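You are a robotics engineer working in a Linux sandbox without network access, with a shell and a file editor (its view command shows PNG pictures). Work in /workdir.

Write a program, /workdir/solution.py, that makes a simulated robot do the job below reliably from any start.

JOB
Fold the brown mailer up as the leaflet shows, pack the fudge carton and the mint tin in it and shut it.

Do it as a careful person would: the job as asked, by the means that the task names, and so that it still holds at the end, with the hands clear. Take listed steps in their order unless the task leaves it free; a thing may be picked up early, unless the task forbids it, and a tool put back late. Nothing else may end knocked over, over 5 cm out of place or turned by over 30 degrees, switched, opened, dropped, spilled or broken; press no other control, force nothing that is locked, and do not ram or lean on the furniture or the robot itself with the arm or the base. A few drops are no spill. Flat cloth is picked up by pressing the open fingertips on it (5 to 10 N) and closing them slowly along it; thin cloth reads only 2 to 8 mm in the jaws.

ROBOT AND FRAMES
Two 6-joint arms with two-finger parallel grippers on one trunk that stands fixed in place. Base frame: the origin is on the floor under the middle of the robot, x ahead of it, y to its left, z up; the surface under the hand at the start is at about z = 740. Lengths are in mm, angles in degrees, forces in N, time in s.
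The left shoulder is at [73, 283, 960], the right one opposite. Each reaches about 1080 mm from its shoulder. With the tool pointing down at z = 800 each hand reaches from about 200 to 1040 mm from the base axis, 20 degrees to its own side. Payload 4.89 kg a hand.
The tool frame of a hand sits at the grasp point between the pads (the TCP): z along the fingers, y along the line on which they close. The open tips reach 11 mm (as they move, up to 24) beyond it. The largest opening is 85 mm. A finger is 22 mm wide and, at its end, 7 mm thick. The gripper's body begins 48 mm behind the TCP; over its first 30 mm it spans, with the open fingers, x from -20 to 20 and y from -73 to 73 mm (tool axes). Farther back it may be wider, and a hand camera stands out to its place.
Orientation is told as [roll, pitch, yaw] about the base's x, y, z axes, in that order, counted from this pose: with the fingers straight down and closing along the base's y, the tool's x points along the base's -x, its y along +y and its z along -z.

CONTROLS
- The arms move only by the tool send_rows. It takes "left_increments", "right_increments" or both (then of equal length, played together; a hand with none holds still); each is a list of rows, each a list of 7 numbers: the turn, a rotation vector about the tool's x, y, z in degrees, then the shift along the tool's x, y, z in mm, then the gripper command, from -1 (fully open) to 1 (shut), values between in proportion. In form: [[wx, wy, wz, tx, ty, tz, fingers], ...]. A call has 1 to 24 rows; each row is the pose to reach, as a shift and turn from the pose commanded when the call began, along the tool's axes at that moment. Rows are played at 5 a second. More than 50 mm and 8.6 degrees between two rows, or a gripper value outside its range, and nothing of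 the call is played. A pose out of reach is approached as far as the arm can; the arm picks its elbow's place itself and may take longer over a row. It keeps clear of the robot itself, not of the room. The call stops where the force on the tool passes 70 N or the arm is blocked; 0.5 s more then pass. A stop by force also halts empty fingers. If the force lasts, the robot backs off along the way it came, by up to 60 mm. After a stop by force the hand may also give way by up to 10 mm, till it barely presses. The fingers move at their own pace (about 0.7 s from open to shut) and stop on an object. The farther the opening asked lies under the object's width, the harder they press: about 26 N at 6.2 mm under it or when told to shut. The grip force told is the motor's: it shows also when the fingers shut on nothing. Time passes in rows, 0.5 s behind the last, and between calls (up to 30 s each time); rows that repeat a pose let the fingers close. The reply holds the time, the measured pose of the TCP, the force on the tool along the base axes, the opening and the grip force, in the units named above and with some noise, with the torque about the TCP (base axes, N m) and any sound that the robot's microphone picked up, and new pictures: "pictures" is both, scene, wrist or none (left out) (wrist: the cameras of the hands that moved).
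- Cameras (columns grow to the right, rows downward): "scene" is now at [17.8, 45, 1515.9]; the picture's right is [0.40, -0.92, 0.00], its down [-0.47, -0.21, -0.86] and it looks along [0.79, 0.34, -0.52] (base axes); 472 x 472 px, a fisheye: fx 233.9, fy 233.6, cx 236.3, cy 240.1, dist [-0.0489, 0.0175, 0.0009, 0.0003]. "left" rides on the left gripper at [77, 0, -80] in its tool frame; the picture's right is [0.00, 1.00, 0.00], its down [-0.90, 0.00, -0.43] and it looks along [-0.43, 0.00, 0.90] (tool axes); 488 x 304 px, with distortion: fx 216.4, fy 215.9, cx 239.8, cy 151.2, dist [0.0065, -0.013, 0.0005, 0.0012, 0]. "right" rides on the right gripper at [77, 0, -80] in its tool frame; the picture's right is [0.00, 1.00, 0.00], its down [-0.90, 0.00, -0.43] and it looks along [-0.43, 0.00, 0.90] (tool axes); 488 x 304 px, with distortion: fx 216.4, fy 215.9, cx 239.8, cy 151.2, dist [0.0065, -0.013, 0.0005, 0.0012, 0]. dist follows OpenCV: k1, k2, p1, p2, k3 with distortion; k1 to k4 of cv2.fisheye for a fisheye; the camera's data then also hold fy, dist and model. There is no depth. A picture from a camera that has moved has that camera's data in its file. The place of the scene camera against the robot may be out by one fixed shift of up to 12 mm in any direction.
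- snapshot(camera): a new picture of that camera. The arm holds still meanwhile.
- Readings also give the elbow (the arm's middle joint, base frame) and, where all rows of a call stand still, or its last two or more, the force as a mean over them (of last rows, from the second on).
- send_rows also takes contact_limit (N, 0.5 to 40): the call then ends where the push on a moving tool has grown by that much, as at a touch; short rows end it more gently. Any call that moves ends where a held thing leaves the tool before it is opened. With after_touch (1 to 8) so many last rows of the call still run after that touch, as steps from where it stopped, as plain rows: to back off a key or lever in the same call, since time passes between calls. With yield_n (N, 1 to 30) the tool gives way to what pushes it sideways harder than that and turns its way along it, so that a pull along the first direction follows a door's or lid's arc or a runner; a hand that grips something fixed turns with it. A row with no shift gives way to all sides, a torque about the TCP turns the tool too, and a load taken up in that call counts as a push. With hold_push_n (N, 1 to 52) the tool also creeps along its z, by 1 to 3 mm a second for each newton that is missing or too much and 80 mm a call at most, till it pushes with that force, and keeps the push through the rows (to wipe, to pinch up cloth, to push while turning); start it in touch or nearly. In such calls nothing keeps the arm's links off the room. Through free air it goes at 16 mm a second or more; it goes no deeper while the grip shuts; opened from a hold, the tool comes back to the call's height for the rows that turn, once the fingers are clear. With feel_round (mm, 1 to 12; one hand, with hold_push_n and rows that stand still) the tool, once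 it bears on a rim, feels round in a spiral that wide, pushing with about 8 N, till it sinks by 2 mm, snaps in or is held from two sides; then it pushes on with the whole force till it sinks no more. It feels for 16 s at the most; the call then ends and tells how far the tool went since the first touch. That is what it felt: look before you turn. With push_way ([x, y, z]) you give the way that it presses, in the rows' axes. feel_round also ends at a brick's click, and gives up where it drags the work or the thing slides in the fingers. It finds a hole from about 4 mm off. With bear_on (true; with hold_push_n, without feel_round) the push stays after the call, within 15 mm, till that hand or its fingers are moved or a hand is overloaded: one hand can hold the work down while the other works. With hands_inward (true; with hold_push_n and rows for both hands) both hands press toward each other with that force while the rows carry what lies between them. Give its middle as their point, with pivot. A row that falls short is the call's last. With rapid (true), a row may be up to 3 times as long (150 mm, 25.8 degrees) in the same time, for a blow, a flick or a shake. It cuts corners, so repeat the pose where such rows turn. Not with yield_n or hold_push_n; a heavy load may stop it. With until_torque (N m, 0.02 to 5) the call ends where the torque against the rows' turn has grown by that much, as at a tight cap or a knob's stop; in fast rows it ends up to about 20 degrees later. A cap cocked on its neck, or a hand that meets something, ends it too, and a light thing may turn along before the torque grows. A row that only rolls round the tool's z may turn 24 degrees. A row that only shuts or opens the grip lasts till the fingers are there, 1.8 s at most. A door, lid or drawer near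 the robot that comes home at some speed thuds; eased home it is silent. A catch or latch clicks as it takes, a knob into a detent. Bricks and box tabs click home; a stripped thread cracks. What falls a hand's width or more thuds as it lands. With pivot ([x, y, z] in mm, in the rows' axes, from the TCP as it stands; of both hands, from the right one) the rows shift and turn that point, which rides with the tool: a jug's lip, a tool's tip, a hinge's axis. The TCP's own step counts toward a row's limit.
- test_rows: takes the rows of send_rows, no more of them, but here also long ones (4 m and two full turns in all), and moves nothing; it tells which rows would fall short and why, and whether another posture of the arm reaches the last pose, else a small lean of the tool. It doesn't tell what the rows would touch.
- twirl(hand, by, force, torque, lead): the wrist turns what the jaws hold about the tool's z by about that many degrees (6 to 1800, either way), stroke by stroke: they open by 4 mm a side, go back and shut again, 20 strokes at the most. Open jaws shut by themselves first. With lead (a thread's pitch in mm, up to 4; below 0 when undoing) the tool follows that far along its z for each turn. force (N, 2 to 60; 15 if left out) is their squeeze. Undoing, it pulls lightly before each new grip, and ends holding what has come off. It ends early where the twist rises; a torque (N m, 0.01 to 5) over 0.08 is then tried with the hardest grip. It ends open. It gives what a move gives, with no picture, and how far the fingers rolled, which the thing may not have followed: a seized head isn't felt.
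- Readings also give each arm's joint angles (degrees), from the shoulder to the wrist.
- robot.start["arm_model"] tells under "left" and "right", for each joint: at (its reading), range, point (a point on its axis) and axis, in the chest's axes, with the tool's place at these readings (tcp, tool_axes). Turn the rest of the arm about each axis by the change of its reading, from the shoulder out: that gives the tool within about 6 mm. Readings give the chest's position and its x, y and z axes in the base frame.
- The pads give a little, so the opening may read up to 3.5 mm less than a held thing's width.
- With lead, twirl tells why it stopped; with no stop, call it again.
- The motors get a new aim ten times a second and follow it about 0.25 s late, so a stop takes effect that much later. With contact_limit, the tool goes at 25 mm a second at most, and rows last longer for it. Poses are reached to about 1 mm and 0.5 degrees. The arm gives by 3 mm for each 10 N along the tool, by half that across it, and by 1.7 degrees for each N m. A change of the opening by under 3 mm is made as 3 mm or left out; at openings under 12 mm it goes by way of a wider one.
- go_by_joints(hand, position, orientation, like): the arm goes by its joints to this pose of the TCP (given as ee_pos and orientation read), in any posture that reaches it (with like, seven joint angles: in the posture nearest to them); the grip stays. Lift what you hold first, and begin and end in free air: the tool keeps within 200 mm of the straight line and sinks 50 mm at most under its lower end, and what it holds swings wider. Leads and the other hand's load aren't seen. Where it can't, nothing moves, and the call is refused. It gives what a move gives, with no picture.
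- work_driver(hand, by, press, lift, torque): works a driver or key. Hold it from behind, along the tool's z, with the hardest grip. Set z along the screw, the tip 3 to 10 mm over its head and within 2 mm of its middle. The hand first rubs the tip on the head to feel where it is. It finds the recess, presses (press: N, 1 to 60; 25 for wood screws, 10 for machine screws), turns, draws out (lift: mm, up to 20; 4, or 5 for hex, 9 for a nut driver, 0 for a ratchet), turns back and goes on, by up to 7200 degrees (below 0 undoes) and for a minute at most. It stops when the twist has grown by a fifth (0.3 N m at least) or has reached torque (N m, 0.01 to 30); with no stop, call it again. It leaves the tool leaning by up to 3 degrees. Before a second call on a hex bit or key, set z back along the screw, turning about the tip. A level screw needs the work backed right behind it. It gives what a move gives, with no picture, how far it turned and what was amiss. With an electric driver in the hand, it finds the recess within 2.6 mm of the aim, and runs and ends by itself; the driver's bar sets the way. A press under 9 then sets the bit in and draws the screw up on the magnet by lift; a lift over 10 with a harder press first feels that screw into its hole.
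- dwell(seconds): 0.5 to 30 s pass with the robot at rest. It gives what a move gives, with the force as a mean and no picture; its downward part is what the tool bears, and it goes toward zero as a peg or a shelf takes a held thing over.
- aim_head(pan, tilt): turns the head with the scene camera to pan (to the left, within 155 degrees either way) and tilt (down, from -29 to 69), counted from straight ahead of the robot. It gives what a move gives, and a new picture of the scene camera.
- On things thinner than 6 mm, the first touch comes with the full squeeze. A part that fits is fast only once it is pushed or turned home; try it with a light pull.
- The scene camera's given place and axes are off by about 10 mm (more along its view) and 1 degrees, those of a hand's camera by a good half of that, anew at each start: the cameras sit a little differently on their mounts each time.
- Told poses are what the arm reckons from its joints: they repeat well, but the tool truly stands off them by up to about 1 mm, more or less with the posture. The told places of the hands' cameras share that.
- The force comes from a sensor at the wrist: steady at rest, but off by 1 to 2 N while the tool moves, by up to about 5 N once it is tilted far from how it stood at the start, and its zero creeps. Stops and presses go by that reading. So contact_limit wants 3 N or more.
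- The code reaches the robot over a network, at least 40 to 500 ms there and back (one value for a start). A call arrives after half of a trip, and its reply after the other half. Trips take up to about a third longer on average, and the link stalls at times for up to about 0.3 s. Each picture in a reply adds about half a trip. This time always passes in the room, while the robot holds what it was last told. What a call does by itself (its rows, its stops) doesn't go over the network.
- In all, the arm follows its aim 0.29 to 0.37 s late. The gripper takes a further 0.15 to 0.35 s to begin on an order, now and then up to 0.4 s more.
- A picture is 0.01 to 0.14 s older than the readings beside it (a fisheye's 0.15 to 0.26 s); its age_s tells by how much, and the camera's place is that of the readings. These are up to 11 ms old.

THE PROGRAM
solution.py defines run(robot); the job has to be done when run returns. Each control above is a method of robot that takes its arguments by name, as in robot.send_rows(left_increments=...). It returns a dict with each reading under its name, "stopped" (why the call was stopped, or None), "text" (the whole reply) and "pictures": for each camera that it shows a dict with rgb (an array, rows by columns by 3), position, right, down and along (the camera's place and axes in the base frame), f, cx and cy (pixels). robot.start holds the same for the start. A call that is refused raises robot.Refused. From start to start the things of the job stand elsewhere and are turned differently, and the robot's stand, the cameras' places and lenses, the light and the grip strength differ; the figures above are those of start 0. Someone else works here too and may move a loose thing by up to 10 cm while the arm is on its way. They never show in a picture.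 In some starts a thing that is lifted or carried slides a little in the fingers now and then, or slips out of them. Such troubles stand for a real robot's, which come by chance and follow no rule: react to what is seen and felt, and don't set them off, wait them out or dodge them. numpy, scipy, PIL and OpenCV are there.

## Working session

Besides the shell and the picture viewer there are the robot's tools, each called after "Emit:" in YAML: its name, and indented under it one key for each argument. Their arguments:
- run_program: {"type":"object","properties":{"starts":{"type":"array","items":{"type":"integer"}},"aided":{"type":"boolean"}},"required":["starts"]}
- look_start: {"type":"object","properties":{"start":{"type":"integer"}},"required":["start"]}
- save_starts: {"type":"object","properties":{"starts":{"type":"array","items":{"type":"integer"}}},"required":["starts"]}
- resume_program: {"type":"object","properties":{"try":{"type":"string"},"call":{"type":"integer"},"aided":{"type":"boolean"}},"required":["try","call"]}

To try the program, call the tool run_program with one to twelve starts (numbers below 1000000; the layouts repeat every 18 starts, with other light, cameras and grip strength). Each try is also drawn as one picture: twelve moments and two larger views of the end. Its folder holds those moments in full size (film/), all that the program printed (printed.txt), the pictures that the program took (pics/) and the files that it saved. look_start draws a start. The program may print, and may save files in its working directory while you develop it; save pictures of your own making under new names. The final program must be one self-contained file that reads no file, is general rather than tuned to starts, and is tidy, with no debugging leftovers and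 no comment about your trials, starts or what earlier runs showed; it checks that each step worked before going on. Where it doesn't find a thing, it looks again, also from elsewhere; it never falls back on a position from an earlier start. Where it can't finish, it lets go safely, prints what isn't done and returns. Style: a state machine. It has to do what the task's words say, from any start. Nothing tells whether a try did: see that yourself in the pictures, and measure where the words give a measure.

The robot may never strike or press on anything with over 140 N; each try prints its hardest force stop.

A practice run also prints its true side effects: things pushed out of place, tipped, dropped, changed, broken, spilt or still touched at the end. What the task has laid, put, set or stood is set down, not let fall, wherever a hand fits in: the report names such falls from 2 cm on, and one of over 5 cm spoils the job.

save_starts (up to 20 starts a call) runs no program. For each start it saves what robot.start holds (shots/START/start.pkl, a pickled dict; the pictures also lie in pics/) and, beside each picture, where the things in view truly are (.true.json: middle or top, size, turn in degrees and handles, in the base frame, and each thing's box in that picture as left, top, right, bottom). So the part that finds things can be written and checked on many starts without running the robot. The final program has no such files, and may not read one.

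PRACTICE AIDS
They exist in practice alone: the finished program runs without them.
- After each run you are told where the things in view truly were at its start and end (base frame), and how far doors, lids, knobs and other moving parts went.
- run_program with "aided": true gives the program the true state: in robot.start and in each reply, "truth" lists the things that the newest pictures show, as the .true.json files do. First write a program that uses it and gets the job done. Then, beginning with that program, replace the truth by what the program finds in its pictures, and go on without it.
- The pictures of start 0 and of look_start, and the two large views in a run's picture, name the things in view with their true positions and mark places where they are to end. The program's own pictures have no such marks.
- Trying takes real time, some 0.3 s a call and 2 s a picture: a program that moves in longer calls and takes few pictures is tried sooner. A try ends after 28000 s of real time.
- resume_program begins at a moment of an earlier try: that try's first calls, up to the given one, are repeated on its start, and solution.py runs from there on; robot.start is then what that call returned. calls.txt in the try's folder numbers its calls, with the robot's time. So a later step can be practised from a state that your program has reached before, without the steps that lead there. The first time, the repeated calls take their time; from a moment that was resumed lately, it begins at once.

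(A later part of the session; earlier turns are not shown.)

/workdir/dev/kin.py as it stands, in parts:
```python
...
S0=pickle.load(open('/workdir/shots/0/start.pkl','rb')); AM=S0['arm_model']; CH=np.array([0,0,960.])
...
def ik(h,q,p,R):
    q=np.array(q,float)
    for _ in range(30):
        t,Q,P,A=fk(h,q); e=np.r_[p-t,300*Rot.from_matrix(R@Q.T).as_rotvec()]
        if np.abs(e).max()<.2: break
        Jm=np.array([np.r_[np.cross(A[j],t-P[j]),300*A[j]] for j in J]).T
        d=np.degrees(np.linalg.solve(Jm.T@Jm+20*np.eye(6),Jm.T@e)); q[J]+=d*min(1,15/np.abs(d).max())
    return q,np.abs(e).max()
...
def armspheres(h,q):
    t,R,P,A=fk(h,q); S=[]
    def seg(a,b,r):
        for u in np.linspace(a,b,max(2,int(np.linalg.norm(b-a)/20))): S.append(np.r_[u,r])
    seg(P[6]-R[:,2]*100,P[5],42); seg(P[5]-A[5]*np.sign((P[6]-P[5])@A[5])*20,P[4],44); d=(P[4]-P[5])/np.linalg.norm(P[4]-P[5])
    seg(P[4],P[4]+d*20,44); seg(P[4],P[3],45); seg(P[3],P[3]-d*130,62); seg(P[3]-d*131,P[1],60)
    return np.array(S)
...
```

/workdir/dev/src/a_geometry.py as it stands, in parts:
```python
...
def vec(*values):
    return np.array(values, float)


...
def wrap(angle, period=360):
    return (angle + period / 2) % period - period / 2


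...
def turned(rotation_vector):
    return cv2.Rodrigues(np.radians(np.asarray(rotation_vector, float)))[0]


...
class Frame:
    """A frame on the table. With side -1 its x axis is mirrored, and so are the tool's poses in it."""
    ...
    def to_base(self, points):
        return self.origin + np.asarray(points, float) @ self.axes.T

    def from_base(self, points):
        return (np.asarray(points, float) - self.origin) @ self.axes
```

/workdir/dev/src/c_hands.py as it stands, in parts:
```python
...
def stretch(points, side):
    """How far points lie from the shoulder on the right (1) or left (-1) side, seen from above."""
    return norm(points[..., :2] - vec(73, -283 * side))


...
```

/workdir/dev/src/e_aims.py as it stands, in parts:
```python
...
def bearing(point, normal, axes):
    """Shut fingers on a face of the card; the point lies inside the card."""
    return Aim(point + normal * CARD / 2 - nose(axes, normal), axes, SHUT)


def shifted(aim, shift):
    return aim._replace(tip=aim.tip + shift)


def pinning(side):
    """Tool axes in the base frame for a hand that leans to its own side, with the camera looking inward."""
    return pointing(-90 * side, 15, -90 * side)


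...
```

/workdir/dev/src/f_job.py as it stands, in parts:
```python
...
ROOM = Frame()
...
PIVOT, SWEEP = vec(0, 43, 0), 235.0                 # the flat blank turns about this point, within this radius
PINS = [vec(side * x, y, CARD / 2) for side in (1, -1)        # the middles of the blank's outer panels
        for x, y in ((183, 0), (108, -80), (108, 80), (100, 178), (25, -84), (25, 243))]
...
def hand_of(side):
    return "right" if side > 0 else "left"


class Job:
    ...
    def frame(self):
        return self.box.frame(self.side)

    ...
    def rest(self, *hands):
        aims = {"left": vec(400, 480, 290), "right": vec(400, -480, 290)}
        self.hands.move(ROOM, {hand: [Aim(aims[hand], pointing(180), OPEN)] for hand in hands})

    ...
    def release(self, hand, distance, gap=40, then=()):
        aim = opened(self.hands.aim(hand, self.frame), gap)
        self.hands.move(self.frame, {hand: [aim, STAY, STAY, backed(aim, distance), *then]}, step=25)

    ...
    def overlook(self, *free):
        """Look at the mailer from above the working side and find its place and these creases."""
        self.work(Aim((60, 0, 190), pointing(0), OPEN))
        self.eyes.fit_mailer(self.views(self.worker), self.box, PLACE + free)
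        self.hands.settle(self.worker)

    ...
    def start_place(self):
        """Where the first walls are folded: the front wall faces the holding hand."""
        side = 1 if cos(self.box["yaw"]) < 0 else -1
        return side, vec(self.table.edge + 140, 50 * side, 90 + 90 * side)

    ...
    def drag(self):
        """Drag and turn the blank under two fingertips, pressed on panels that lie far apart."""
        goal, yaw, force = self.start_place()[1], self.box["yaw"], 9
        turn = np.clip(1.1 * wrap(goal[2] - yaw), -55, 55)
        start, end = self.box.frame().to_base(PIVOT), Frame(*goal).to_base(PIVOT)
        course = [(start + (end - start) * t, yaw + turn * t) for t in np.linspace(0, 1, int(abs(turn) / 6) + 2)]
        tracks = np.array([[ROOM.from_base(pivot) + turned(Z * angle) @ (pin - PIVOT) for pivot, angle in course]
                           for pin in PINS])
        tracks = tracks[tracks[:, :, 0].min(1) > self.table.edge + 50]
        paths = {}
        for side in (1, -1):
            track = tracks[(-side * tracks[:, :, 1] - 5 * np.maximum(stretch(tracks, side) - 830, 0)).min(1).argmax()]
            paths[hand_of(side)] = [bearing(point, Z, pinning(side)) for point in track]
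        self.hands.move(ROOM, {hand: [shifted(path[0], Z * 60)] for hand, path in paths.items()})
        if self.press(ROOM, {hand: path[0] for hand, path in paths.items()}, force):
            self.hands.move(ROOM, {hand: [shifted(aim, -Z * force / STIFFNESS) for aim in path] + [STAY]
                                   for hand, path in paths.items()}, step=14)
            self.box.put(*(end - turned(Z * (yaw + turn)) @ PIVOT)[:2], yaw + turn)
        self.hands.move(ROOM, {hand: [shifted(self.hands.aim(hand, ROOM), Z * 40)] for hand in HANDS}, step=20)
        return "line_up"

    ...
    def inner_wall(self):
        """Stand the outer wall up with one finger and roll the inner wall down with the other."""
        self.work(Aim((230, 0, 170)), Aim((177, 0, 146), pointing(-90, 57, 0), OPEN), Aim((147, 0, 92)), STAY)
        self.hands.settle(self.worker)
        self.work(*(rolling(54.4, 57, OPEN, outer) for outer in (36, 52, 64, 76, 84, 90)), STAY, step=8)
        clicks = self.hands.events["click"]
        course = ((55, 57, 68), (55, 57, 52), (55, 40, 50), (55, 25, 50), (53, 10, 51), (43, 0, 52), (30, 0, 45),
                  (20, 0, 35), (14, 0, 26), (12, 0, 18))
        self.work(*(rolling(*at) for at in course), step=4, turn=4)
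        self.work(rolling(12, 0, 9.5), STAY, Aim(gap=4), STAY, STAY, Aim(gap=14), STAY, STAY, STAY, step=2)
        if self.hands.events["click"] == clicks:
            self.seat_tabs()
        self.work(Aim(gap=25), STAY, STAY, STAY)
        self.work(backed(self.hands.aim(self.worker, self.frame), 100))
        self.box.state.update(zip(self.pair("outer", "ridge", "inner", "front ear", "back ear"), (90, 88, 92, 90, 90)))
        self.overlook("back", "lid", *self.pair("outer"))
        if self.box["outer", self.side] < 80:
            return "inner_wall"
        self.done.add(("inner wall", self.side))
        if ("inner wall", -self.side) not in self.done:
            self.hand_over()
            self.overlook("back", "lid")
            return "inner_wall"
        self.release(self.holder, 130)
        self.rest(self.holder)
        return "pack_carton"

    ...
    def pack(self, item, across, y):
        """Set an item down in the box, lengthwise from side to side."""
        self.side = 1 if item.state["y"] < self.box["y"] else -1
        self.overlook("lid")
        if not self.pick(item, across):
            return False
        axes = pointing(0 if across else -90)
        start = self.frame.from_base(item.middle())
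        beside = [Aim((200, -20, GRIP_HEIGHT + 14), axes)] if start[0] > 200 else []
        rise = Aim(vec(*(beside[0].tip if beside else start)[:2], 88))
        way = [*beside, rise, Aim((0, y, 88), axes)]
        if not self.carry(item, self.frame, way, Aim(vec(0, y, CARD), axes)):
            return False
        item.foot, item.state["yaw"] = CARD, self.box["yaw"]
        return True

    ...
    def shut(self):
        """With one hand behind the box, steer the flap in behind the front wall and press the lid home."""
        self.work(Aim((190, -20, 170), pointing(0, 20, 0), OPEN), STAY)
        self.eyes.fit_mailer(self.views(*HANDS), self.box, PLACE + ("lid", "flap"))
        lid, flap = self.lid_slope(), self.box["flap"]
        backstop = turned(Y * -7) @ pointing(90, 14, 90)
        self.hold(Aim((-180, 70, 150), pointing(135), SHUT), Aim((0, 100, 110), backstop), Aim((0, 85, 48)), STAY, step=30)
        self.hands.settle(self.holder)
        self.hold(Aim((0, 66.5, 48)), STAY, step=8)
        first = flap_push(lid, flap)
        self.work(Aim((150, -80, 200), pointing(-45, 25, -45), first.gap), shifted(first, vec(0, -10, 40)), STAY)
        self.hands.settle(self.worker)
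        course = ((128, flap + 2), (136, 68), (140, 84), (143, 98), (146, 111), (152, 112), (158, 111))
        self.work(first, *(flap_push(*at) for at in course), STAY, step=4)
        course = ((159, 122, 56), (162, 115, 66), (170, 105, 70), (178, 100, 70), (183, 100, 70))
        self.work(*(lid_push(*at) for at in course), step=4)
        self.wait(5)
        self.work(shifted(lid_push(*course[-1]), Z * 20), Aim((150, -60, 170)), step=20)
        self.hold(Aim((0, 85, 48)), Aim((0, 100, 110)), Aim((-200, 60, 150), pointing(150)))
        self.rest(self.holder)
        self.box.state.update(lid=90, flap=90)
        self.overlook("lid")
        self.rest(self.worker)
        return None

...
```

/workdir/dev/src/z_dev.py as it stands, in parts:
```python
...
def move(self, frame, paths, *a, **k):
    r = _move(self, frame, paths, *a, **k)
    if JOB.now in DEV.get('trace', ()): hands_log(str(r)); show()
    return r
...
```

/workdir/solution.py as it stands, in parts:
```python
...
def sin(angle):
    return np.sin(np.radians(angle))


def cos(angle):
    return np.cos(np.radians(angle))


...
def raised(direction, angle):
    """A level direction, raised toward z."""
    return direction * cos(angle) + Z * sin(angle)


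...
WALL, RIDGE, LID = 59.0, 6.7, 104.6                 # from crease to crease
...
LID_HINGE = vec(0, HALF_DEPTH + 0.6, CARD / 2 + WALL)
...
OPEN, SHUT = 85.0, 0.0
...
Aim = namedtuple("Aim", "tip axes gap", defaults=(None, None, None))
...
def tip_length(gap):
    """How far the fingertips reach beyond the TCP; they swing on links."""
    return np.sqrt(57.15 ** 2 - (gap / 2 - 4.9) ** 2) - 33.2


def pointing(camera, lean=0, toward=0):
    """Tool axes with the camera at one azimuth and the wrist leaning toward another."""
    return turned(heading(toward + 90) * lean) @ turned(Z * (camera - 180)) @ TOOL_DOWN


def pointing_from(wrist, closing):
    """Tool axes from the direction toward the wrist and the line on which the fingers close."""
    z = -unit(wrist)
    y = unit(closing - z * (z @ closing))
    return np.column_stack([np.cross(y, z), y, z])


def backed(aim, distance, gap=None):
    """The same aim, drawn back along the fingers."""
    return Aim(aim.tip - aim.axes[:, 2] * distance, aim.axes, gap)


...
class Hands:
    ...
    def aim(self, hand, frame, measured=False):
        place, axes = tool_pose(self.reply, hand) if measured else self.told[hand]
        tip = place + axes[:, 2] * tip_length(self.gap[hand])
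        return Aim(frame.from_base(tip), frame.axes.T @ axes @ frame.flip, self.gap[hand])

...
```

```bash
cd /workdir; cat runs/039_start0/printed.txt | cut -c1-220; cat dev/off2.py dev/jr.py dev/lay.py
```

```text
== survey +1 call 0 t=0
== clear_table +1 call 2 t=4
== line_up +1 call 2 t=4
  T[6] look d[0. 0.] -0.5 t0
== drag +1 call 6 t=8
  H[9] press L[-26.8 -77.2   5.6] e[-0.2 -0.3  4.9] F[ 2.7  0.6 10.5] g0.0 R[-23.6 235.9   5.5] e[-0.2 -0.   4.8] F[ 2.7  1.2 10.4] g0.0
== line_up +1 call 11 t=16
  T[15] look d[-7.1 -8.9] -3.5 t0
== calibrate +1 call 15 t=18
== line_up +1 call 34 t=54
  T[38] look d[0. 0.] 0.0 t0
== front_wall +1 call 38 t=58
  H[41] press L[  31.  -124.9   60.8] e[1.  0.1 0.8] F[-1.1 -0.  -0.2] g0.0 R[30.1 23.6  2.9] e[ 0.1 -0.2 11.5] F[ 7.1  1.1 25.6] g0.0
== back_wall +1 call 48 t=82
  H[51] press L[ 29.4 -74.4  22.1] e[-0.6 -0.6  0.9] F[ 1.6 -1.2  4.9] g2.9 R[-10.4  85.3   6.8] e[-0.4 -0.3  7.8] F[ 3.7 -0.3 19.7] g0.0
  H[53] wait L[ 29.3 106.1 131.1] e[-0.7  0.3  4. ] F[-0.4  1.2  8.9] g3.2 R[-10.5  85.6   7. ] e[-0.5 -0.   8. ] F[ 2.6  0.6 19.7] g0.0
  T[54] wait d[-2. 74.] 0.3 t110 BA=109 FR=5
  H[61] wait L[ 27.9 -77.4  27.6] e[-2.1 -8.6  2.5] F[  2.8 -18.6   7.3] g3.2 R[16.9 11.7 24.9] e[-3.1  3.9  4.7] F[-2.4 16.4  8.5] g0.0
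  T[62] wait d[-4.6 -9.2] 1.1 t0 BA=148 FR=60 LI=-26 RBE=-28 LBE=-28
== turn_to_front +1 call 66 t=135
  H[70] wait L[ 29.5 -37.2  25.1] e[-0.5  1.2  1.5] F[-0.2  0.3  8.4] g3.2
  T[71] wait d[-2.  1.] 0.0 t0 FR=124 BA=76 RBE=-13 LI=-11 LBE=-13
== take_hold +1 call 73 t=154
  T[78] look d[-3.  1.] 0.6 t0 LI=-11 RBE=-13 BA=76 FR=70
  H[80] pinch L[-36.5 -63.9  27.1] e[-0.5 -0.4 -0.7] F[ 0.6  0.6 -0.2] g2.9 R[ 62.5  -2.2 189.4] e[ 0.3 -0.2  0.2] F[ 0.8 -0.1  0.2] g85.3
  T[84] look d[ 1. -1.] -0.6 t0 FR=87 BA=76 LBE=-13 LI=-11
== ears +1 call 84 t=173
  H[88] wait L[-36.4 -55.2  29.7] e[ 0.  -0.9  0.3] F[ 0.6 -0.  -0.5] g2.9 R[ 54.5 -28.2  13.1] e[-0.1  0.3 -0.1] F[-0.3  0.3  0.4] g0.0
  T[89] wait d[0. 0.] 0.5 t0 RFE=158 FR=88 RBE=-13 BA=76 LBE=-13
  H[94] wait L[-36.7 -54.8  29.7] e[-0.2 -0.4  0.3] F[-0.3  0.6 -0.7] g3.2 R[48.4 40.2 23.5] e[ 0.3  0.4 -0.6] F[ 0.3 -1.3  0.4] g0.0
  T[95] wait d[0. 0.] 0.6 t0 RBE=164 FR=88 RFE=92 BA=71 LI=-11
  T[99] look d[0. 0.] 0.5 t0 FR=88 BA=72 RFE=92 LBE=-13 LI=-11 RBE=96
  H[101] pinch L[ 37.1 -54.4  29.7] e[ 0.2 -0.3  0.3] F[-0.9  1.3  0. ] g2.9 R[-36.3 -54.8  28.3] e[-0.3  0.1 -1.1] F[-0.4 -1.2  0.5] g2.9
  T[105] look d[-0.  1.] 0.1 t1 FR=87 RFE=92 RBE=96 BA=72 LI=-11
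== ears -1 call 105 t=223
  H[109] wait L[ 54.5 -27.9  12.9] e[-0.1  0.6 -0.3] F[-0.2  0.8 -0.9] g0.0 R[-36.1 -55.8  28.8] e[-0.2  0.2 -0.6] F[-1.  -1.1 -0.4] g2.9
  T[110] wait d[ 0. -1.] 0.0 t1 LFE=157 FR=87 RFE=92 LBE=-13 RBE=96 BA=72
  H[115] wait L[47.6 41.6 25.2] e[ 0.3  0.  -0.1] F[ 0.3 -0.9 -0.4] g0.0 R[-36.1 -55.6  28.9] e[-0.2  0.4 -0.5] F[-1.7  0.9 -0.1] g3.2
  T[116] wait d[0. 0.] -0.6 t1 LBE=166 FR=87 RFE=92 BA=71 LFE=92 RBE=96 LI=-11
  T[120] look d[ 1. -1.] 0.0 t1 FR=87 RFE=92 RBE=96 BA=71 LFE=92 LI=-11 LBE=98
== straighten -1 call 120 t=263
  H[122] pinch L[85.2 39.  40.2] e[-0.3  0.  -0.3] F[-1.8 -0.9 -0.2] g2.9 R[-36.6 -54.6  28.8] e[ 0.3  0.4 -0.6] F[0.8 0.1 0. ] g3.2
  T[127] look d[0. 0.] 0.0 t1 FR=87 RFE=92 RBE=96 BA=84 LFE=92 LI=-11 LBE=90
== outer_wall -1 call 127 t=278
  H[134] wait L[40.5  8.7 54.7] e[0.1 0.7 0.2] F[-0.4 -0.1  2.6] g0.0 R[-36.1 -54.   28.3] e[-0.1  0.9 -1. ] F[-1.2 -0.4 -0.4] g2.9
  T[135] wait d[-0.  1.] 0.0 t0 LI=15 LR=92 FR=87 RFE=92 LO=89 LBE=89 LFE=92 BA=84 LI=-11 RBE=96
  T[141] look d[-0.  1.] 0.0 t1 FR=87 RFE=92 RBE=96 BA=83 LI=5 LFE=92 LI=-11
  H[143] pinch L[-36.4 -54.8  29.1] e[-0.4  0.2 -0.3] F[ 0.   0.7 -0.6] g3.2 R[ 36.1 -55.1  28.7] e[ 0.1  0.9 -0.7] F[ 1.4  0.3 -0.3] g2.9
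  T[147] look d[0. 0.] -0.1 t1 FR=87 LFE=92 LO=49 LI=5 LR=52 LBE=89 BA=82 RFE=92 LI=-11 RBE=96
== outer_wall +1 call 147 t=325
  H[154] wait L[-35.7 -54.9  29.8] e[0.3 0.1 0.4] F[ 0.7  1.  -0.2] g2.9 R[40.3  8.4 55.3] e[-0.1  0.4  0.8] F[-0.7 -0.7  2.7] g0.0
  T[155] wait d[0. 0.] 0.1 t1 RI=23 FR=87 RR=85 LFE=92 RO=88 RBE=92 RFE=92 BA=82 LI=-11 LO=49 LI=5
  T[161] look d[0. 0.] 0.0 t1 FR=87 LFE=92 LO=49 LI=5 LR=52 LBE=89 BA=81 RFE=92 RI=10 LI=-11
== inner_wall +1 call 161 t=362
   [169]  heard: click, click
  T[174] look d[ 1. -1.] 0.0 t1 FR=89 LFE=92 LO=49 LI=5 LBE=89 LR=52 BA=88 LI=-11 RFE=90 RI=88
  H[176] pinch L[ 36.2 -53.9  30. ] e[-0.1  0.1 -0.1] F[-0.5  1.1 -0.4] g2.9 R[-36.2 -54.4  28.7] e[-0.2  0.5 -0.6] F[-0.2 -0.4 -0.3] g2.9
  T[180] look d[-0.  1.] -0.5 t1 RI=88 BA=88 LI=-11 LI=5 LBE=89
== inner_wall -1 call 180 t=409
   [193]  heard: click, click
  T[198] look d[1. 1.] 0.0 t2 RI=88 BA=89 LI=-11 LI=87
== pack_carton -1 call 200 t=462
  T[203] look d[0. 0.] 0.5 t0 LI=-11 LI=87 LO=90 BA=89 RI=88
  item[205] fudge carton [743.0, 352.0, 749.0] 175.0 0 moved [0. 0.]
  item[207] fudge carton [685.0, 336.0, 749.0] 174.0 0 moved [-58. -16.]
== push_carton -1 call 215 t=486
  item[217] fudge carton [595.0, 1.0, 752.0] 158.0 0 moved [-27.6  -2.6]
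  T[223] look d[3. 0.] 67.0 t0 LI=-12 BA=89 LI=87 LO=90 f[-4.  2. 12.] 66
  item[224] fudge carton [624.0, 7.0, 752.0] 157.0 0 moved [29.  6.]
== pack_tin -1 call 225 t=503
  T[228] look d[0.5 1.3] 0.8 t0 LI=-11 BA=89 LI=87 LO=90 f[ 2.9  3.4 12. ] 0
  item[230] mint tin [812.0, -246.0, 749.0] 172.0 0 moved [0. 0.]
  item[232] mint tin [812.0, -246.0, 749.0] 172.0 0 moved [0. 0.]
  T[243] look d[0. 0.] 0.0 t0 LI=-11 BA=89 LI=87 LO=90 f[ 2.4  2.  12. ] -0 m[  0.3 -27.9  25. ] -0
  item[244] mint tin [613.0, -19.0, 765.0] 158.0 37 moved [-2.6 -8.6]
== wing -1 call 245 t=543
  T[248] look d[0. 0.] 0.0 t0 LI=-11 LI=87 LO=90 BA=89 f[ 2.4  2.  12. ] -0 m[  0.3 -27.9  25. ] -0
  H[251] pinch L[200.  -19.8 189.5] e[-0.   0.2 -0.5] F[-0.1 -0.8  0.7] g85.0 R[-85.5 -22.2  39.6] e[-0.5 -0.2 -0.4] F[ 0.4  1.  -0.1] g9.7
  H[253] pinch L[ 98.5  66.9 119.2] e[-0.5  0.4  0. ] F[-0.3 -0.1 -0.2] g3.2 R[-85.5 -22.2  39.6] e[-0.5 -0.2 -0.4] F[ 0.3  0.7 -0.5] g9.7
   [254]  left hand out of reach, approached as far as the arm can: row 16 (row 16: the arm would meet the other arm; sh
  H[259] wait L[ 52.3  60.7 114.6] e[-0.6  0.5  0.3] F[ 0.8 -0.2  0.3] g13.7 R[-85.9 -22.3  39.7] e[-0.9 -0.3 -0.3] F[-1.   0.7  0.3] g9.7
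  T[260] wait d[-0.9  0.4] -0.5 t0 LW=160 LI=-12 f[ 3.   3.3 12. ] -0 m[ -0.  -26.9  25. ] -0
  T[264] look d[-0.9  0.4] 0.0 t0 BA=90 LI=-11 LI=87 LO=90 f[ 2.  3. 12.] -0 m[ -0.  -26.9  25. ] -0
== wing +1 call 266 t=602
  T[269] look d[0.9 0.4] 0.0 t0 LI=-11 LW=93 BA=90 LI=87 LO=90 f[ 2.  3. 12.] -0 m[ -0.  -26.9  25. ] -0
  H[272] pinch L[-84.6 -22.   39.4] e[ 0.4  0.  -0.6] F[-0.6  0.5  0.4] g9.7 R[199.2 -19.7 189.1] e[-0.8  0.3 -0.9] F[-0.8  0.1 -0.4] g85.3
   [273]  right hand out of reach, approached as far as the arm can: row 6 (row 6: joint 3 at its end (1 is at the shoul
   [274]  right hand out of reach, approached as far as the arm can: row 1 (row 1: joint 3 at its end (1 is at the shoul
  H[274] pinch L[-84.6 -22.   39.4] e[ 0.4  0.  -0.6] F[-0.1  1.  -0.3] g9.7 R[187.5  -8.6 186.6] e[ 88.5 -75.2  67.4] F[ 0.2 -0.3  0.8] g60.1
   [275]  right hand out of reach, approached as far as the arm can: row 9 (row 9: the arm would meet the other arm; sho
   [277]  right hand out of reach, approached as far as the arm can: row 7 (row 7: joint 3 at its end (1 is at the shoul
   [278]  right hand out of reach, approached as far as the arm can: row 2 (row 2: joint 3 at its end (1 is at the shoul
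   [279]  right hand out of reach, approached as far as the arm can: row 3 (row 3: joint 3 at its end (1 is at the shoul
  H[281] wait L[-84.6 -22.   39.4] e[ 0.4  0.  -0.6] F[-0.4  0.9 -0.3] g9.7 R[193.3  -0.8 222.5] e[140.4 -61.1 108.1] F[ 0.2  0.5 -0.1] g13.7
  T[282] wait d[0. 0.] 0.0 t0 LO=90 LW=93 BA=90 LI=-11 f[ 2.  3. 12.] -0 m[ -1.  -27.3  25. ] -0
   [283]  right hand out of reach, approached as far as the arm can: row 7 (row 7: joint 3 at its end (1 is at the shoul
  T[286] look d[0. 0.] 0.0 t0 LO=90 LW=93 BA=90 LI=-11 f[ 2.  3. 12.] -0 m[ -0.6 -28.2  25. ] -0
== flap +1 call 286 t=641
   [287]  right hand out of reach, approached as far as the arm can: row 7 (row 7: joint 3 at its end (1 is at the shoul
  H[288] pinch L[-84.4 -22.   39.4] e[ 0.6  0.  -0.6] F[ 0.1 -0.4 -0.2] g9.7 R[ 29.   80.4 186.7] e[-1.  -0.   0.3] F[-0.4  0.   0.5] g3.2
   [289]  right hand out of reach, approached as far as the arm can: row 6 (row 6: the arm would meet the other arm; sho
  H[293] wait L[-219.9  -19.3  169.8] e[ 0.1  0.7 -0.2] F[-0.4 -0.1  0.2] g40.3 R[ 29.2 -19.8 277.2] e[ -0.8  34.2 153.6] F[-0.7  1.4 -2. ] g2.9
  T[294] wait d[5.8 9.8] -0.3 t37 FL=11 LI=-20 LW=93 LO=90 BA=88 f[ 6.3  5.7 83. ] -0 m[  4.  -26.4  74. ] -0
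   [296]  right hand out of reach, approached as far as the arm can: row 17 (row 17: joint 3 at its end (1 is at the sho
== shut +1 call 296 t=671
   [297]  right hand out of reach, approached as far as the arm can: row 1 (row 1: joint 3 at its end (1 is at the shoul
  T[300] look d[ 6.8 37.1] 1.8 t0 LW=93 FL=11 LO=90 LI=-15 BA=89 f[ 8.2 38.8 12. ] 2 m[ 7.1  9.3 25. ] 2
   [304]  right hand out of reach, approached as far as the arm can: row 10 (row 10: joint 3 at its end (1 is at the sho
   [305]  right hand out of reach, approached as far as the arm can: row 5 (row 5: the arm would meet the other arm; sho
   [306]  right hand out of reach, approached as far as the arm can: row 2 (row 2: the arm would meet the other arm; sho
   [307]  right hand out of reach, approached as far as the arm can: row 1 (row 1: the arm would meet the other arm; sho
   [308]  right hand out of reach, approached as far as the arm can: row 1 (row 1: the arm would meet the other arm; sho
   [309]  right hand out of reach, approached as far as the arm can: row 1 (row 1: the arm would meet the other arm; sho
   [310]  right hand out of reach, approached as far as the arm can: row 1 (row 1: the arm would meet the other arm; sho
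  H[311] wait L[ 0.1 66.7 47.3] e[ 0.1  0.2 -0.7] F[-0.1 -0.4 -0.3] g0.0 R[ 32.3 121.4 330.9] e[ 32.3 174.2 277. ] F[0.3 0.4 0.7] g47.5
  T[312] wait d[ 58.8 -74.4] -7.4 t0 LW=93 LI=-24 BA=90 LO=90 FL=28 f[ 61.  -71.5  12. ] -7 m[  53.8 -101.8   24. ] -7
   [313]  right hand out of reach, approached as far as the arm can: row 4 (row 4: joint 3 at its end (1 is at the shoul
   [316]  right hand out of reach, approached as far as the arm can: row 1 (row 1: joint 3 at its end (1 is at the shoul
  T[318] look d[ 58.8 -74.4] -7.4 t0 FL=28 LW=93 LI=-24 BA=90 LO=90 f[ 61.  -71.5  12. ] -7 m[  53.8 -101.8   24. ] -7
END call 319 t 710.9
  T[320] end d[0. 0.] 0.3 t0 f[ 1.7  3.2 12. ] 0 m[ -1.4 -27.7  24. ] 0
"""off2.py start edge [callA callB]: kinematic dry run of ../solution.py"""
import sys,pickle,kin,numpy as np,cv2,lay
from scipy.spatial import cKDTree
s=int(sys.argv[1]); kin.Fake.edge=int(sys.argv[2])
G={}; exec(open('/workdir/solution.py').read(),G)
PT={}
for n,p in G['PANELS'].items():
    P=np.array(p.outline,np.float32); g=np.stack(np.meshgrid(*[np.linspace(P[:,i].min(),P[:,i].max(),int(np.ptp(P[:,i])/4)+2) for i in(0,1)]),-1).reshape(-1,2)
    PT[n]=np.c_[g,np.zeros(len(g))][[cv2.pointPolygonTest(P,(float(x),float(y)),True)>-.1 for x,y in g]]
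def obst(p,l,S):
    b=G['JOB'].box
    if not b or G['JOB'].now in('turn_to_front','back_wall'): return []
    T={n:v for n,v in b.panel_poses().items() if abs(v[0][2,2]-1)>.01 or v[1][2]>743}
    if not T: return []
    Q=np.vstack([PT[n]@R.T+t for n,(R,t) in T.items()]); N=np.concatenate([[G['short'](n)]*len(PT[n]) for n in T])
    m=(l!='pad')&(l!='back'); d,i=cKDTree(Q).query(p[m]); k=d.argmin()
    return [(d[k]+8,f'{l[m][k]}-{N[i[k]]}+8')]
f=kin.Fake(pickle.load(open(f'/workdir/shots/{s}/start.pkl','rb')),obst); f.layout=list(lay.layout(s).values())
rep=f.reply
def reply():
    r=rep(); r['pictures']={'scene':None}
    for h in('left','right'): r[h+'_finger_gap']=max(r[h+'_finger_gap'],2.8); r[h+'_grasp_force']=20
    r['text']='click'
    return r
f.reply=reply; f.lim=8
G['run'](f); print('worst',f.worst,'t',round(f.t))
if len(sys.argv)>3:
    for n,P,g,q in f.trace:
        if int(sys.argv[3])<=n<=int(sys.argv[4]): print(n,*[f"{h[0]} {P[h][0].round()} {q[h].round()}" for h in P])
import re,numpy as np
Q=[[float(x) for x in re.findall(r'-?\d+\.?\d*',l)] for l in open('/tmp/o.txt') if l[0].isdigit()]
Q=np.array(Q); print('L',Q[:,4:11].min(0),Q[:,4:11].max(0)); print('R',Q[:,14:21].min(0),Q[:,14:21].max(0))
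import json,glob,pickle,numpy as np
def layout(s):
    D={}
    for f in glob.glob(f'/workdir/shots/{s}/pics/*.true.json'):
        for t in json.load(open(f))['things']: D[t['name']]=t
    return D
if __name__=='__main__':
    for s in range(18):
        D=layout(s); S=pickle.load(open(f'/workdir/shots/{s}/start.pkl','rb'))
        m=D['brown mailer']; o=[]
        for n in('fudge carton','mint tin'):
            t=D.get(n); o.append((t['centre'][:2],t['yaw'],t['size']) if t else None)
        print(s,m['centre'],m['yaw'],m['size'],*o,np.round(S['left_ee_pos']),np.round(S['right_ee_pos']),np.round(S['chest position']) if 'chest position' in S else '')
    print(S.keys()); print(S['text'][:3000])
```

```bash
cd /workdir/dev; python3 - <<'E'
import re
p='src/f_job.py'; s=open(p).read()
a=s.index("        goal, yaw, force = self.start_place()[1], self.box[\"yaw\"], 9")
b=s.index("        self.hands.move(ROOM, {hand: [shifted(path[0], Z * 60)]")
s=s[:a]+'''        goal, yaw, force = self.start_place()[1], self.box["yaw"], 9
        start, end = self.box.frame().to_base(PIVOT), Frame(*goal).to_base(PIVOT)
        for turn in np.clip(1.1 * wrap(goal[2] - yaw), -55, 55) * vec(1, 0.5, 0):
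            course = [(start + (end - start) * t, yaw + turn * t) for t in np.linspace(0, 1, int(abs(turn) / 6) + 2)]
            tracks = np.array([[ROOM.from_base(pivot) + turned(Z * angle) @ (pin - PIVOT) for pivot, angle in course]
                               for pin in PINS])
            tracks = tracks[tracks[:, :, 0].min(1) > self.table.edge + 50]
            right, left = (5 * np.maximum(stretch(tracks, side).max(1) - 840, 0) for side in (1, -1))
            apart = (tracks[None, :, :, 1] - tracks[:, None, :, 1]).min(2) - right[:, None] - left[None, :]
            if apart.max() > 150:
                break
        paths = {hand_of(side): [bearing(point, Z, pinning(side)) for point in tracks[index]]
                 for side, index in zip((1, -1), np.unravel_index(apart.argmax(), apart.shape))}
'''+s[b:]
open(p,'w').write(s)
E
./bd; E=(523 578 563 588 623 523 563 468 438 433 473 588 443 473 548 598 633 508); time (for s in 15 16; do python3 off2.py $s ${E[$s]} > /tmp/o$s.txt & done; wait); cat /tmp/o15.txt | cut -c1-200 | head -70
```

```text
== survey +1 call 0 t=0
== clear_table +1 call 2 t=3
== clear_table -1 call 12 t=21
== clear_table -1 call 26 t=43
== clear_table +1 call 40 t=66
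== line_up +1 call 40 t=66
== drag -1 call 43 t=70
== line_up -1 call 48 t=81
== drag -1 call 51 t=83
== line_up -1 call 56 t=92
== calibrate -1 call 59 t=94
== line_up -1 call 78 t=130
== front_wall -1 call 81 t=134
== back_wall -1 call 91 t=158
== turn_to_front -1 call 106 t=199
== take_hold -1 call 112 t=213
== ears -1 call 121 t=230
== ears +1 call 138 t=268
== straighten +1 call 150 t=298
== outer_wall +1 call 156 t=311
== outer_wall -1 call 173 t=353
== inner_wall -1 call 185 t=386
== inner_wall +1 call 200 t=423
== pack_carton +1 call 212 t=458
   CHECK call 167: 4 box-box
   CHECK call 173: -35 Rhand-Larm
   CHECK call 174: -37 Rhand-Larm
   CHECK call 175: -34 Rhand-Larm
   CHECK call 176: -33 Rhand-Larm
   CHECK call 177: -37 Rhand-Larm
== push_carton -1 call 226 t=484
   CHECK call 178: -1 Rhand-Larm
== pack_tin -1 call 241 t=513
== wing -1 call 259 t=547
== wing +1 call 279 t=601
== flap +1 call 297 t=648
   CHECK call 234: 17 Lknuckle-LR+8 right unreachable right j3 limit
   CHECK call 235: 17 Lknuckle-LR+8 right unreachable right j3 limit
   CHECK call 236: 13 palm-box right j1 limit right j3 limit
   CHECK call 237: 17 Lknuckle-LR+8 right j1 limit right j3 limit
   CHECK call 239: 68 Rlink-fr+8 right j1 limit right j3 limit
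   CHECK call 240: 71 Rlink-fr+8 right j1 limit right j3 limit
   CHECK call 241: 72 Rlink-fr+8 right j1 limit right j3 limit
== shut +1 call 306 t=675
   CHECK call 242: 97 Rarm-table right j1 limit right j3 limit
   CHECK call 246: 23 Lknuckle-li+8 right j1 limit right j3 limit
   CHECK call 247: 17 box-back right j1 limit right j3 limit
   CHECK call 248: 8 Rlink-fl+8 right j1 limit right j3 limit
   CHECK call 249: 8 Rlink-fl+8 right j1 limit right j3 limit
   CHECK call 250: 8 Rlink-fl+8 right j1 limit right j3 limit
   CHECK call 253: 105 Rarm-table right j1 limit right j3 limit
   CHECK call 254: 102 Rarm-table right j1 limit right j3 limit
END call 323 t 720.4000000000004
worst (np.float64(-37.37540836328155), 'Rhand-Larm', 177) t 720
real	1m1.227s
user	1m59.207s
sys	0m0.216s
```

```bash
cd /workdir/dev; cat kin.py; cat /tmp/o16.txt | cut -c1-200 | grep -v '^==' | head -40
```

```text
import numpy as np,pickle
from scipy.spatial.transform import Rotation as Rot
from scipy.spatial import cKDTree
S0=pickle.load(open('/workdir/shots/0/start.pkl','rb')); AM=S0['arm_model']; CH=np.array([0,0,960.])
J=[0,1,3,4,5,6]
def fk(h,q):
    m=AM[h]; R=np.eye(3); t=np.zeros(3); P=[];A=[]
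    for j in range(7):
        p=np.array(m['point'][j]); a=np.array(m['axis'][j]); P.append(R@p+t+CH);A.append(R@a)
        if j==2: continue
        Q=Rot.from_rotvec(a/np.linalg.norm(a)*(q[j]-m['at'][j]),degrees=True).as_matrix()
        t=R@(p-Q@p)+t; R=R@Q
    return R@np.array(m['tcp'])+t+CH,R@np.array(m['tool_axes']).T,np.array(P),np.array(A)
def ik(h,q,p,R):
    q=np.array(q,float)
    for _ in range(30):
        t,Q,P,A=fk(h,q); e=np.r_[p-t,300*Rot.from_matrix(R@Q.T).as_rotvec()]
        if np.abs(e).max()<.2: break
        Jm=np.array([np.r_[np.cross(A[j],t-P[j]),300*A[j]] for j in J]).T
        d=np.degrees(np.linalg.solve(Jm.T@Jm+20*np.eye(6),Jm.T@e)); q[J]+=d*min(1,15/np.abs(d).max())
    return q,np.abs(e).max()
def boxpts(x,y,d,st=5):
    g=[np.linspace(a,b,max(2,int(abs(b-a)/st)+1)) for a,b in(x,y,d)]
    G=np.stack(np.meshgrid(*g,indexing='ij'),-1); m=np.ones(G.shape[:3],bool); m[1:-1,1:-1,1:-1]=0
    return G[m]
def tipz(gap): return np.sqrt(57.15**2-(gap/2-4.9)**2)-43.0+9.8
_c={}
def handpts(gap):
    """points in the tool frame (origin TCP), and labels"""
    k=round(gap)
    if k in _c: return _c[k]
    w=k/2; tz=tipz(k); L=[]
    def add(n,P,z0): P=P.copy(); P[:,2]=z0-P[:,2]; L.append((n,P))
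    for s in(1,-1):
        P=boxpts((-11,11),(s*w,s*(w+6.6)),(0,37),3); c=(np.abs(P[:,0])>10)&(P[:,2]<1); P[c,0]*=.88;P[c,2]=1.3; add('pad',P,tz)
        add('back',boxpts((-7.5,7.5),(s*(w+6.6),s*(w+13.3)),(7,42),4),tz)
        f=k/85; a=np.array([w+26,tz-51]); b=np.array([55+7*f,23.7-88-24*f]); c=np.array([w+7.7,tz-44.5]); d=np.array([12.7,23.7-101.5])
        for p,q,hx,r,n in((a,b,13.5,6,'link'),(c,d,18,6,'knuckle'),(a,c,13.5,6,'link')):
            P=np.array([[x,s*(u[0]+r*np.cos(t)),u[1]+r*np.sin(t)] for u in np.linspace(p,q,10) for x in(-hx,0,hx) for t in np.arange(6)*np.pi/3]); L.append((n,P))
    add('palm',boxpts((-15,15),(-22,22),(88,125),7),23.7); add('palm',boxpts((-19,19),(-44,44),(105,125),8),23.7)
    add('body',np.array([[39*np.cos(t),39*np.sin(t),d] for t in np.arange(24)*np.pi/12 for d in range(122,311,10)],float),23.7)
    add('cam',boxpts((62,97),(-16,16),(102,140),8),23.7); add('cam',boxpts((39,62),(-6,6),(125,150),8),23.7); add('box',boxpts((-58,-37),(-20,20),(108,150),8),23.7)
    _c[k]=(np.vstack([p for n,p in L]),np.concatenate([[n]*len(p) for n,p in L])); return _c[k]
def armspheres(h,q):
    t,R,P,A=fk(h,q); S=[]
    def seg(a,b,r):
        for u in np.linspace(a,b,max(2,int(np.linalg.norm(b-a)/20))): S.append(np.r_[u,r])
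    seg(P[6]-R[:,2]*100,P[5],42); seg(P[5]-A[5]*np.sign((P[6]-P[5])@A[5])*20,P[4],44); d=(P[4]-P[5])/np.linalg.norm(P[4]-P[5])
    seg(P[4],P[4]+d*20,44); seg(P[4],P[3],45); seg(P[3],P[3]-d*130,62); seg(P[3]-d*131,P[1],60)
    return np.array(S)
class Fake:
    """kinematic stand-in for the robot: reports clearances and joint limits"""
    class Refused(Exception): pass
    edge=440
    def __init__(s,start,obst=None):
        s.start=start; s.q={h:np.array(start[h+'_joint angles'],float) for h in('left','right')}; s.obst=obst
        R0=np.diag([-1.,1,-1]); s.R0=R0
        s.P={h:(np.array(start[h+'_ee_pos'],float),Rot.from_euler('xyz',start[h+'_orientation'],degrees=True).as_matrix()@R0) for h in s.q}
        s.gap={h:start[h+'_finger_gap'] for h in s.q}; s.n=0; s.trace=[]; s.t=0; s.say=True; s.worst=(1e9,)
    def reply(s):
        r={'stopped':None,'text':'','pictures':{},'truth':[],'time':s.t}
        for h in s.q:
            r[h+'_ee_pos']=s.P[h][0].tolist(); r[h+'_orientation']=Rot.from_matrix(s.P[h][1]@s.R0.T).as_euler('xyz',degrees=True).tolist()
            r[h+'_contact_force']=[0,0,0]; r[h+'_finger_gap']=s.gap[h]; r[h+'_joint angles']=s.q[h].tolist(); r[h+'_grasp_force']=0
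        return r
    def snapshot(s,**k): return s.reply()
    aim_head=dwell=snapshot
    def pts(s,h): P,l=handpts(s.gap[h]); return P@s.P[h][1].T+s.P[h][0],l
    def check(s):
        (a,la),(b,lb)=s.pts('left'),s.pts('right'); A,B=armspheres('left',s.q['left']),armspheres('right',s.q['right'])
        d,i=cKDTree(a).query(b); k=d.argmin(); c=[(d[k],f'{la[i[k]]}-{lb[k]}')]
        c.append(((cKDTree(a).query(B[:,:3])[0]-B[:,3]).min(),'Lhand-Rarm')); c.append(((cKDTree(b).query(A[:,:3])[0]-A[:,3]).min(),'Rhand-Larm'))
        c.append(((np.linalg.norm(A[:,None,:3]-B[None,:,:3],axis=2)-A[:,None,3]-B[None,:,3]).min(),'arm-arm'))
        for n,p,l,S in(('L',a,la,A),('R',b,lb,B)):
            m=(l!='pad')&(l!='back'); k=p[m,2].argmin(); c.append((p[m,2][k]-740+10,f'{n}{l[m][k]}-table+10')); c.append(((np.hypot(np.maximum(S[:,2]-740,0),np.maximum(s.edge-S[:,0],0))-S[:,3]).min(),n+'arm-table'))
            if s.obst: c+= [(d,n+t) for d,t in s.obst(p,l,S)]
        return min(c)
    def send_rows(s,left_increments=None,right_increments=None,contact_limit=None,**k):
        W={h:np.array(x) for h,x in(('left',left_increments),('right',right_increments)) if x is not None}
        s.n+=1; P0=dict(s.P); worst=(1e9,''); msg=set(); N=len(next(iter(W.values()))); assert N<=24; s.t+=N*.2+.9
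        for i in range(N):
            for h,x in W.items():
                p,R=P0[h][0]+P0[h][1]@x[i,3:6],P0[h][1]@Rot.from_rotvec(x[i,:3],degrees=True).as_matrix()
                assert np.linalg.norm(p-s.P[h][0])<=50 and np.degrees(Rot.from_matrix(R@s.P[h][1].T).magnitude())<=8.6,'row too long'
                s.P[h]=(p,R); s.gap[h]=85*(1-x[i,6])/2; s.q[h],e=ik(h,s.q[h],p,R)
                if e>1: msg.add(h+' unreachable')
                for j in J:
                    lo,hi=AM[h]['range'][j]
                    if not lo+4<s.q[h][j]<hi-4: msg.add(f'{h} j{j} limit')
                if not 14<abs(s.q[h][5])<166: msg.add(h+' near singular')
            worst=min(worst,s.check()); s.trace.append((s.n,dict(s.P),dict(s.gap),{h:s.q[h].copy() for h in s.q}))
            pass
        s.worst=min(s.worst,worst+(s.n,))
        if s.say and(worst[0]<getattr(s,"lim",15) or msg): print(f'   CHECK call {s.n}: {worst[0]:.0f} {worst[1]}',*msg)
        return s.reply()
   CHECK call 131: 4 box-box
   CHECK call 138: 4 box-box
   CHECK call 145: -37 Rhand-Larm
   CHECK call 146: -34 Rhand-Larm
   CHECK call 147: -33 Rhand-Larm
   CHECK call 148: -37 Rhand-Larm
   CHECK call 149: -1 Rhand-Larm
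   CHECK call 212: 17 Lknuckle-LR+8 right j3 limit right unreachable
   CHECK call 213: 17 Lknuckle-LR+8 right j3 limit right unreachable
   CHECK call 214: 13 palm-box right j3 limit right unreachable
   CHECK call 221: 39 Lknuckle-li+8 left unreachable
   CHECK call 229: 39 Lknuckle-li+8 left j3 limit left unreachable
   CHECK call 230: 98 Rknuckle-fl+8 left j3 limit left j1 limit
END call 295 t 682.2000000000002
worst (np.float64(-37.375311664714644), 'Rhand-Larm', 148) t 682
```

```bash
cd /workdir/dev; python3 - <<'E'
import kin,numpy as np
m=kin.AM['right']; print(m['range']); print(np.round(m['point'])); print(np.round(m['axis'],2)); print(m['at'],m['tcp'])
E
E=(523 578 563 588 623 523 563 468 438 433 473 588 443 473 548 598 633 508); grep -n "" /tmp/o16.txt | sed -n 18,45p | cut -c1-120
```

```text
[[-170.0, 170.0], [-95.0, 112.0], [0.0, 0.0], [2.0, 164.0], [-66.0, 273.0], [-170.0, 170.0], [-175.0, 175.0]]
[[  60. -420.    0.]
 [  53. -282.    0.]
 [  53. -282.    0.]
 [ 235. -404.  387.]
 [ 614. -386.  289.]
 [ 608. -259.  289.]
 [ 708. -254.  189.]]
[[ 0.    0.    1.  ]
 [-0.05  1.    0.  ]
 [ 0.    0.    0.  ]
 [-0.05  1.    0.  ]
 [ 0.05 -1.    0.  ]
 [-1.   -0.05  0.  ]
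 [-0.   -0.   -1.  ]]
[2.82, 24.41, 0.0, 80.01, 104.4, 90.0, 2.82] [707.8, -254.0, 47.3]
18:== inner_wall +1 call 154 t=349
19:== pack_carton +1 call 166 t=385
20:   CHECK call 131: 4 box-box
21:== pack_carton -1 call 175 t=402
22:   CHECK call 138: 4 box-box
23:   CHECK call 145: -37 Rhand-Larm
24:   CHECK call 146: -34 Rhand-Larm
25:   CHECK call 147: -33 Rhand-Larm
26:   CHECK call 148: -37 Rhand-Larm
27:== push_carton -1 call 189 t=430
28:   CHECK call 149: -1 Rhand-Larm
29:== pack_tin -1 call 204 t=458
30:== pack_tin +1 call 213 t=474
31:== wing -1 call 231 t=508
32:== wing +1 call 251 t=563
33:== flap +1 call 269 t=610
34:   CHECK call 212: 17 Lknuckle-LR+8 right j3 limit right unreachable
35:   CHECK call 213: 17 Lknuckle-LR+8 right j3 limit right unreachable
36:   CHECK call 214: 13 palm-box right j3 limit right unreachable
37:== shut +1 call 278 t=636
38:   CHECK call 221: 39 Lknuckle-li+8 left unreachable
39:   CHECK call 229: 39 Lknuckle-li+8 left j3 limit left unreachable
40:   CHECK call 230: 98 Rknuckle-fl+8 left j3 limit left j1 limit
41:END call 295 t 682.2000000000002
42:worst (np.float64(-37.375311664714644), 'Rhand-Larm', 148) t 682
```

```bash
cd /workdir/dev; cat > t.py <<'E'
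import kin,numpy as np
G={}; exec(open('/workdir/solution.py').read(),G); globals().update(G)
def q(hand,aim,fr):
    axes=fr.axes@aim.axes@fr.flip; p=fr.to_base(aim.tip)-axes[:,2]*tip_length(aim.gap or 0)
    q0=np.array(kin.S0[hand+'_joint angles']); 
    r,e=kin.ik(hand,q0,p,axes); return np.round(r[[0,1,3,4,5,6]]).tolist(),round(e)
def fp(lid,angle,tilt):
    along = raised(Y, lid + angle)
    tip = LID_HINGE + X * 30 + raised(Y, lid) * LID + along * 24
    return Aim(tip, pointing_from(along*cos(tilt)+X*sin(tilt), raised(Y, lid + angle + 90)), SHUT)
for x in (700,735):
  fr=Frame(x,0,-90,1)
  for tilt in (0,20,35):
    print(x,tilt,[q('right',backed(fp(72,0,tilt),d,60),fr) for d in (60,0)],q('right',fp(64,108,tilt),fr))
  for a,b in ((7,14),(20,14),(25,10)):
    bs=turned(Y * -a) @ pointing(90, b, 90)
    print(x,'bs',a,b,q('left',Aim(vec(0,100,110),bs,0),fr),q('left',Aim(vec(0,85,48),bs,0),fr))
E
python3 t.py
```

```text
700 0 [([17.0, 69.0, 3.0, 55.0, 85.0, -74.0], 46), ([17.0, 69.0, 9.0, 61.0, 85.0, -74.0], 15)] ([28.0, 60.0, 90.0, 230.0, 117.0, -86.0], 0)
700 20 [([10.0, 65.0, 10.0, 61.0, 67.0, -80.0], 0), ([11.0, 59.0, 31.0, 76.0, 67.0, -78.0], 0)] ([19.0, 58.0, 97.0, 237.0, 88.0, -87.0], 0)
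700 35 [([5.0, 54.0, 39.0, 78.0, 54.0, -84.0], 0), ([8.0, 53.0, 46.0, 87.0, 53.0, -81.0], 0)] ([11.0, 58.0, 97.0, 238.0, 66.0, -88.0], 0)
700 bs 7 14 ([17.0, 68.0, 22.0, 78.0, 79.0, 195.0], 0) ([17.0, 65.0, 35.0, 89.0, 79.0, 196.0], 0)
700 bs 20 14 ([14.0, 61.0, 37.0, 88.0, 68.0, 189.0], 0) ([14.0, 61.0, 46.0, 98.0, 68.0, 189.0], 0)
700 bs 25 10 ([12.0, 57.0, 48.0, 99.0, 64.0, 189.0], 0) ([13.0, 58.0, 55.0, 108.0, 64.0, 189.0], 0)
735 0 [([16.0, 71.0, -2.0, 53.0, 85.0, -73.0], 71), ([16.0, 72.0, 4.0, 59.0, 85.0, -74.0], 44)] ([26.0, 62.0, 84.0, 227.0, 116.0, -86.0], 0)
735 20 [([9.0, 64.0, 14.0, 65.0, 67.0, -80.0], 23), ([11.0, 78.0, -7.0, 57.0, 67.0, -79.0], 2)] ([17.0, 60.0, 91.0, 233.0, 87.0, -88.0], 0)
735 35 [([5.0, 63.0, 21.0, 69.0, 54.0, -84.0], 0), ([7.0, 61.0, 33.0, 80.0, 53.0, -81.0], 0)] ([11.0, 60.0, 91.0, 234.0, 66.0, -88.0], 0)
735 bs 7 14 ([16.0, 72.0, 14.0, 75.0, 79.0, 195.0], 14) ([17.0, 75.0, 15.0, 79.0, 79.0, 195.0], 0)
735 bs 20 14 ([13.0, 71.0, 17.0, 78.0, 68.0, 189.0], 0) ([13.0, 68.0, 32.0, 91.0, 68.0, 189.0], 0)
735 bs 25 10 ([12.0, 63.0, 35.0, 93.0, 64.0, 188.0], 0) ([12.0, 63.0, 44.0, 102.0, 64.0, 189.0], 0)
```

```bash
cd /workdir/dev; python3 - <<'E'
p='src/e_aims.py'; s=open(p).read()
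s=s.replace('''    tip = LID_HINGE + X * 30 + raised(Y, lid) * LID + along * 24
    return Aim(tip, pointing_from(along, raised(Y, lid + angle + 90)), SHUT)''','''    tip = LID_HINGE + X * 12 + raised(Y, lid) * LID + along * 24
    return Aim(tip, pointing_from(along * cos(33) + X * sin(33), raised(Y, lid + angle + 90)), SHUT)''')
open(p,'w').write(s)
p='src/f_job.py'; s=open(p).read()
s=s.replace("backstop = turned(Y * -7) @ pointing(90, 14, 90)","backstop = turned(Y * -22) @ pointing(90, 14, 90)")
s=s.replace('''        self.side = 1 if item.state["y"] < self.box["y"] else -1
        self.overlook("lid")
''','''        self.side = 1 if item.state["y"] < self.box["y"] else -1
        self.rest(self.holder)
        self.overlook("lid")
''')
s=s.replace('''        self.release(self.holder, 130)
        self.rest(self.holder)
        return "pack_carton"''','''        self.release(self.holder, 130)
        return "pack_carton"''')
open(p,'w').write(s)
E
./bd; E=(523 578 563 588 623 523 563 468 438 433 473 588 443 473 548 598 633 508); time (for s in 16 9; do python3 off2.py $s ${E[$s]} > /tmp/o$s.txt & done; wait); for s in 16 9; do grep -B1 -E "CHECK|worst" /tmp/o$s.txt | cut -c1-150; done
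```

```text
== shut +1 call 282 t=640
   CHECK call 225: 51 Lknuckle-li+8 left j6 limit
   CHECK call 226: 37 Lknuckle-li+8 left j6 limit
   CHECK call 227: 20 Lknuckle-li+8 left j6 limit
   CHECK call 233: 37 Lknuckle-li+8 left j6 limit
END call 299 t 686.4000000000002
worst (np.float64(8.169927324393711), 'Rlink-RI+8', 123) t 686
== flap +1 call 259 t=583
   CHECK call 209: 15 Rarm-table right j4 limit
--
END call 286 t 657.1000000000005
worst (np.float64(8.169927324393713), 'Rlink-RI+8', 116) t 657
real	1m1.852s
user	1m58.335s
sys	0m0.147s
```

```bash
cd /workdir/dev; cat > t.py <<'E'
import kin,numpy as np
G={}; exec(open('/workdir/solution.py').read(),G); globals().update(G)
def q(hand,aim,fr):
    axes=fr.axes@aim.axes@fr.flip; p=fr.to_base(aim.tip)-axes[:,2]*tip_length(aim.gap or 0)
    q0=np.array([20,60,0,100,230,90,-80.]) 
    r,e=kin.ik(hand,q0,p,axes); S=kin.armspheres(hand,r); return np.round(r[[0,1,3,4,5,6]]).tolist(),round(e),round((S[:,2]-S[:,3]).min()-740)
def fp(lid,angle,tilt,x=12):
    along = raised(Y, lid + angle)
    tip = LID_HINGE + X * x + raised(Y, lid) * LID + along * 24
    return Aim(tip, pointing_from(along*cos(tilt)+X*sin(tilt), raised(Y, lid + angle + 90)), SHUT)
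for x in (580,620,660):
  fr=Frame(x,0,-90,1)
  for tilt in (0,15,33):
    print(x,tilt,q('right',fp(64,108,tilt),fr),q('right',fp(144,32,tilt),fr))
E
python3 t.py
```

```text
580 0 ([36.0, 55.0, 103.0, 239.0, 126.0, -84.0], 0, 32) ([47.0, 60.0, 112.0, 256.0, 137.0, -86.0], 0, -21)
580 15 ([29.0, 54.0, 111.0, 246.0, 103.0, -86.0], 0, 31) ([39.0, 60.0, 120.0, 266.0, 114.0, -87.0], 0, -22)
580 33 ([18.0, 54.0, 114.0, 251.0, 75.0, -87.0], 0, 26) ([25.0, 61.0, 126.0, 273.0, 82.0, -88.0], 0, -25)
620 0 ([34.0, 57.0, 98.0, 236.0, 123.0, -85.0], 0, 32) ([43.0, 61.0, 108.0, 254.0, 133.0, -86.0], 0, -21)
620 15 ([26.0, 55.0, 105.0, 243.0, 101.0, -86.0], 0, 31) ([35.0, 60.0, 116.0, 262.0, 110.0, -88.0], 0, -22)
620 33 ([17.0, 55.0, 108.0, 246.0, 73.0, -88.0], 0, 26) ([23.0, 60.0, 122.0, 268.0, 80.0, -88.0], 0, -25)
660 0 ([31.0, 59.0, 93.0, 232.0, 121.0, -85.0], 0, 32) ([40.0, 61.0, 105.0, 251.0, 130.0, -87.0], 0, -21)
660 15 ([24.0, 57.0, 100.0, 239.0, 99.0, -87.0], 0, 31) ([32.0, 60.0, 112.0, 259.0, 107.0, -88.0], 0, -22)
660 33 ([15.0, 56.0, 102.0, 242.0, 72.0, -88.0], 0, 26) ([20.0, 60.0, 117.0, 264.0, 77.0, -89.0], 0, -25)
```

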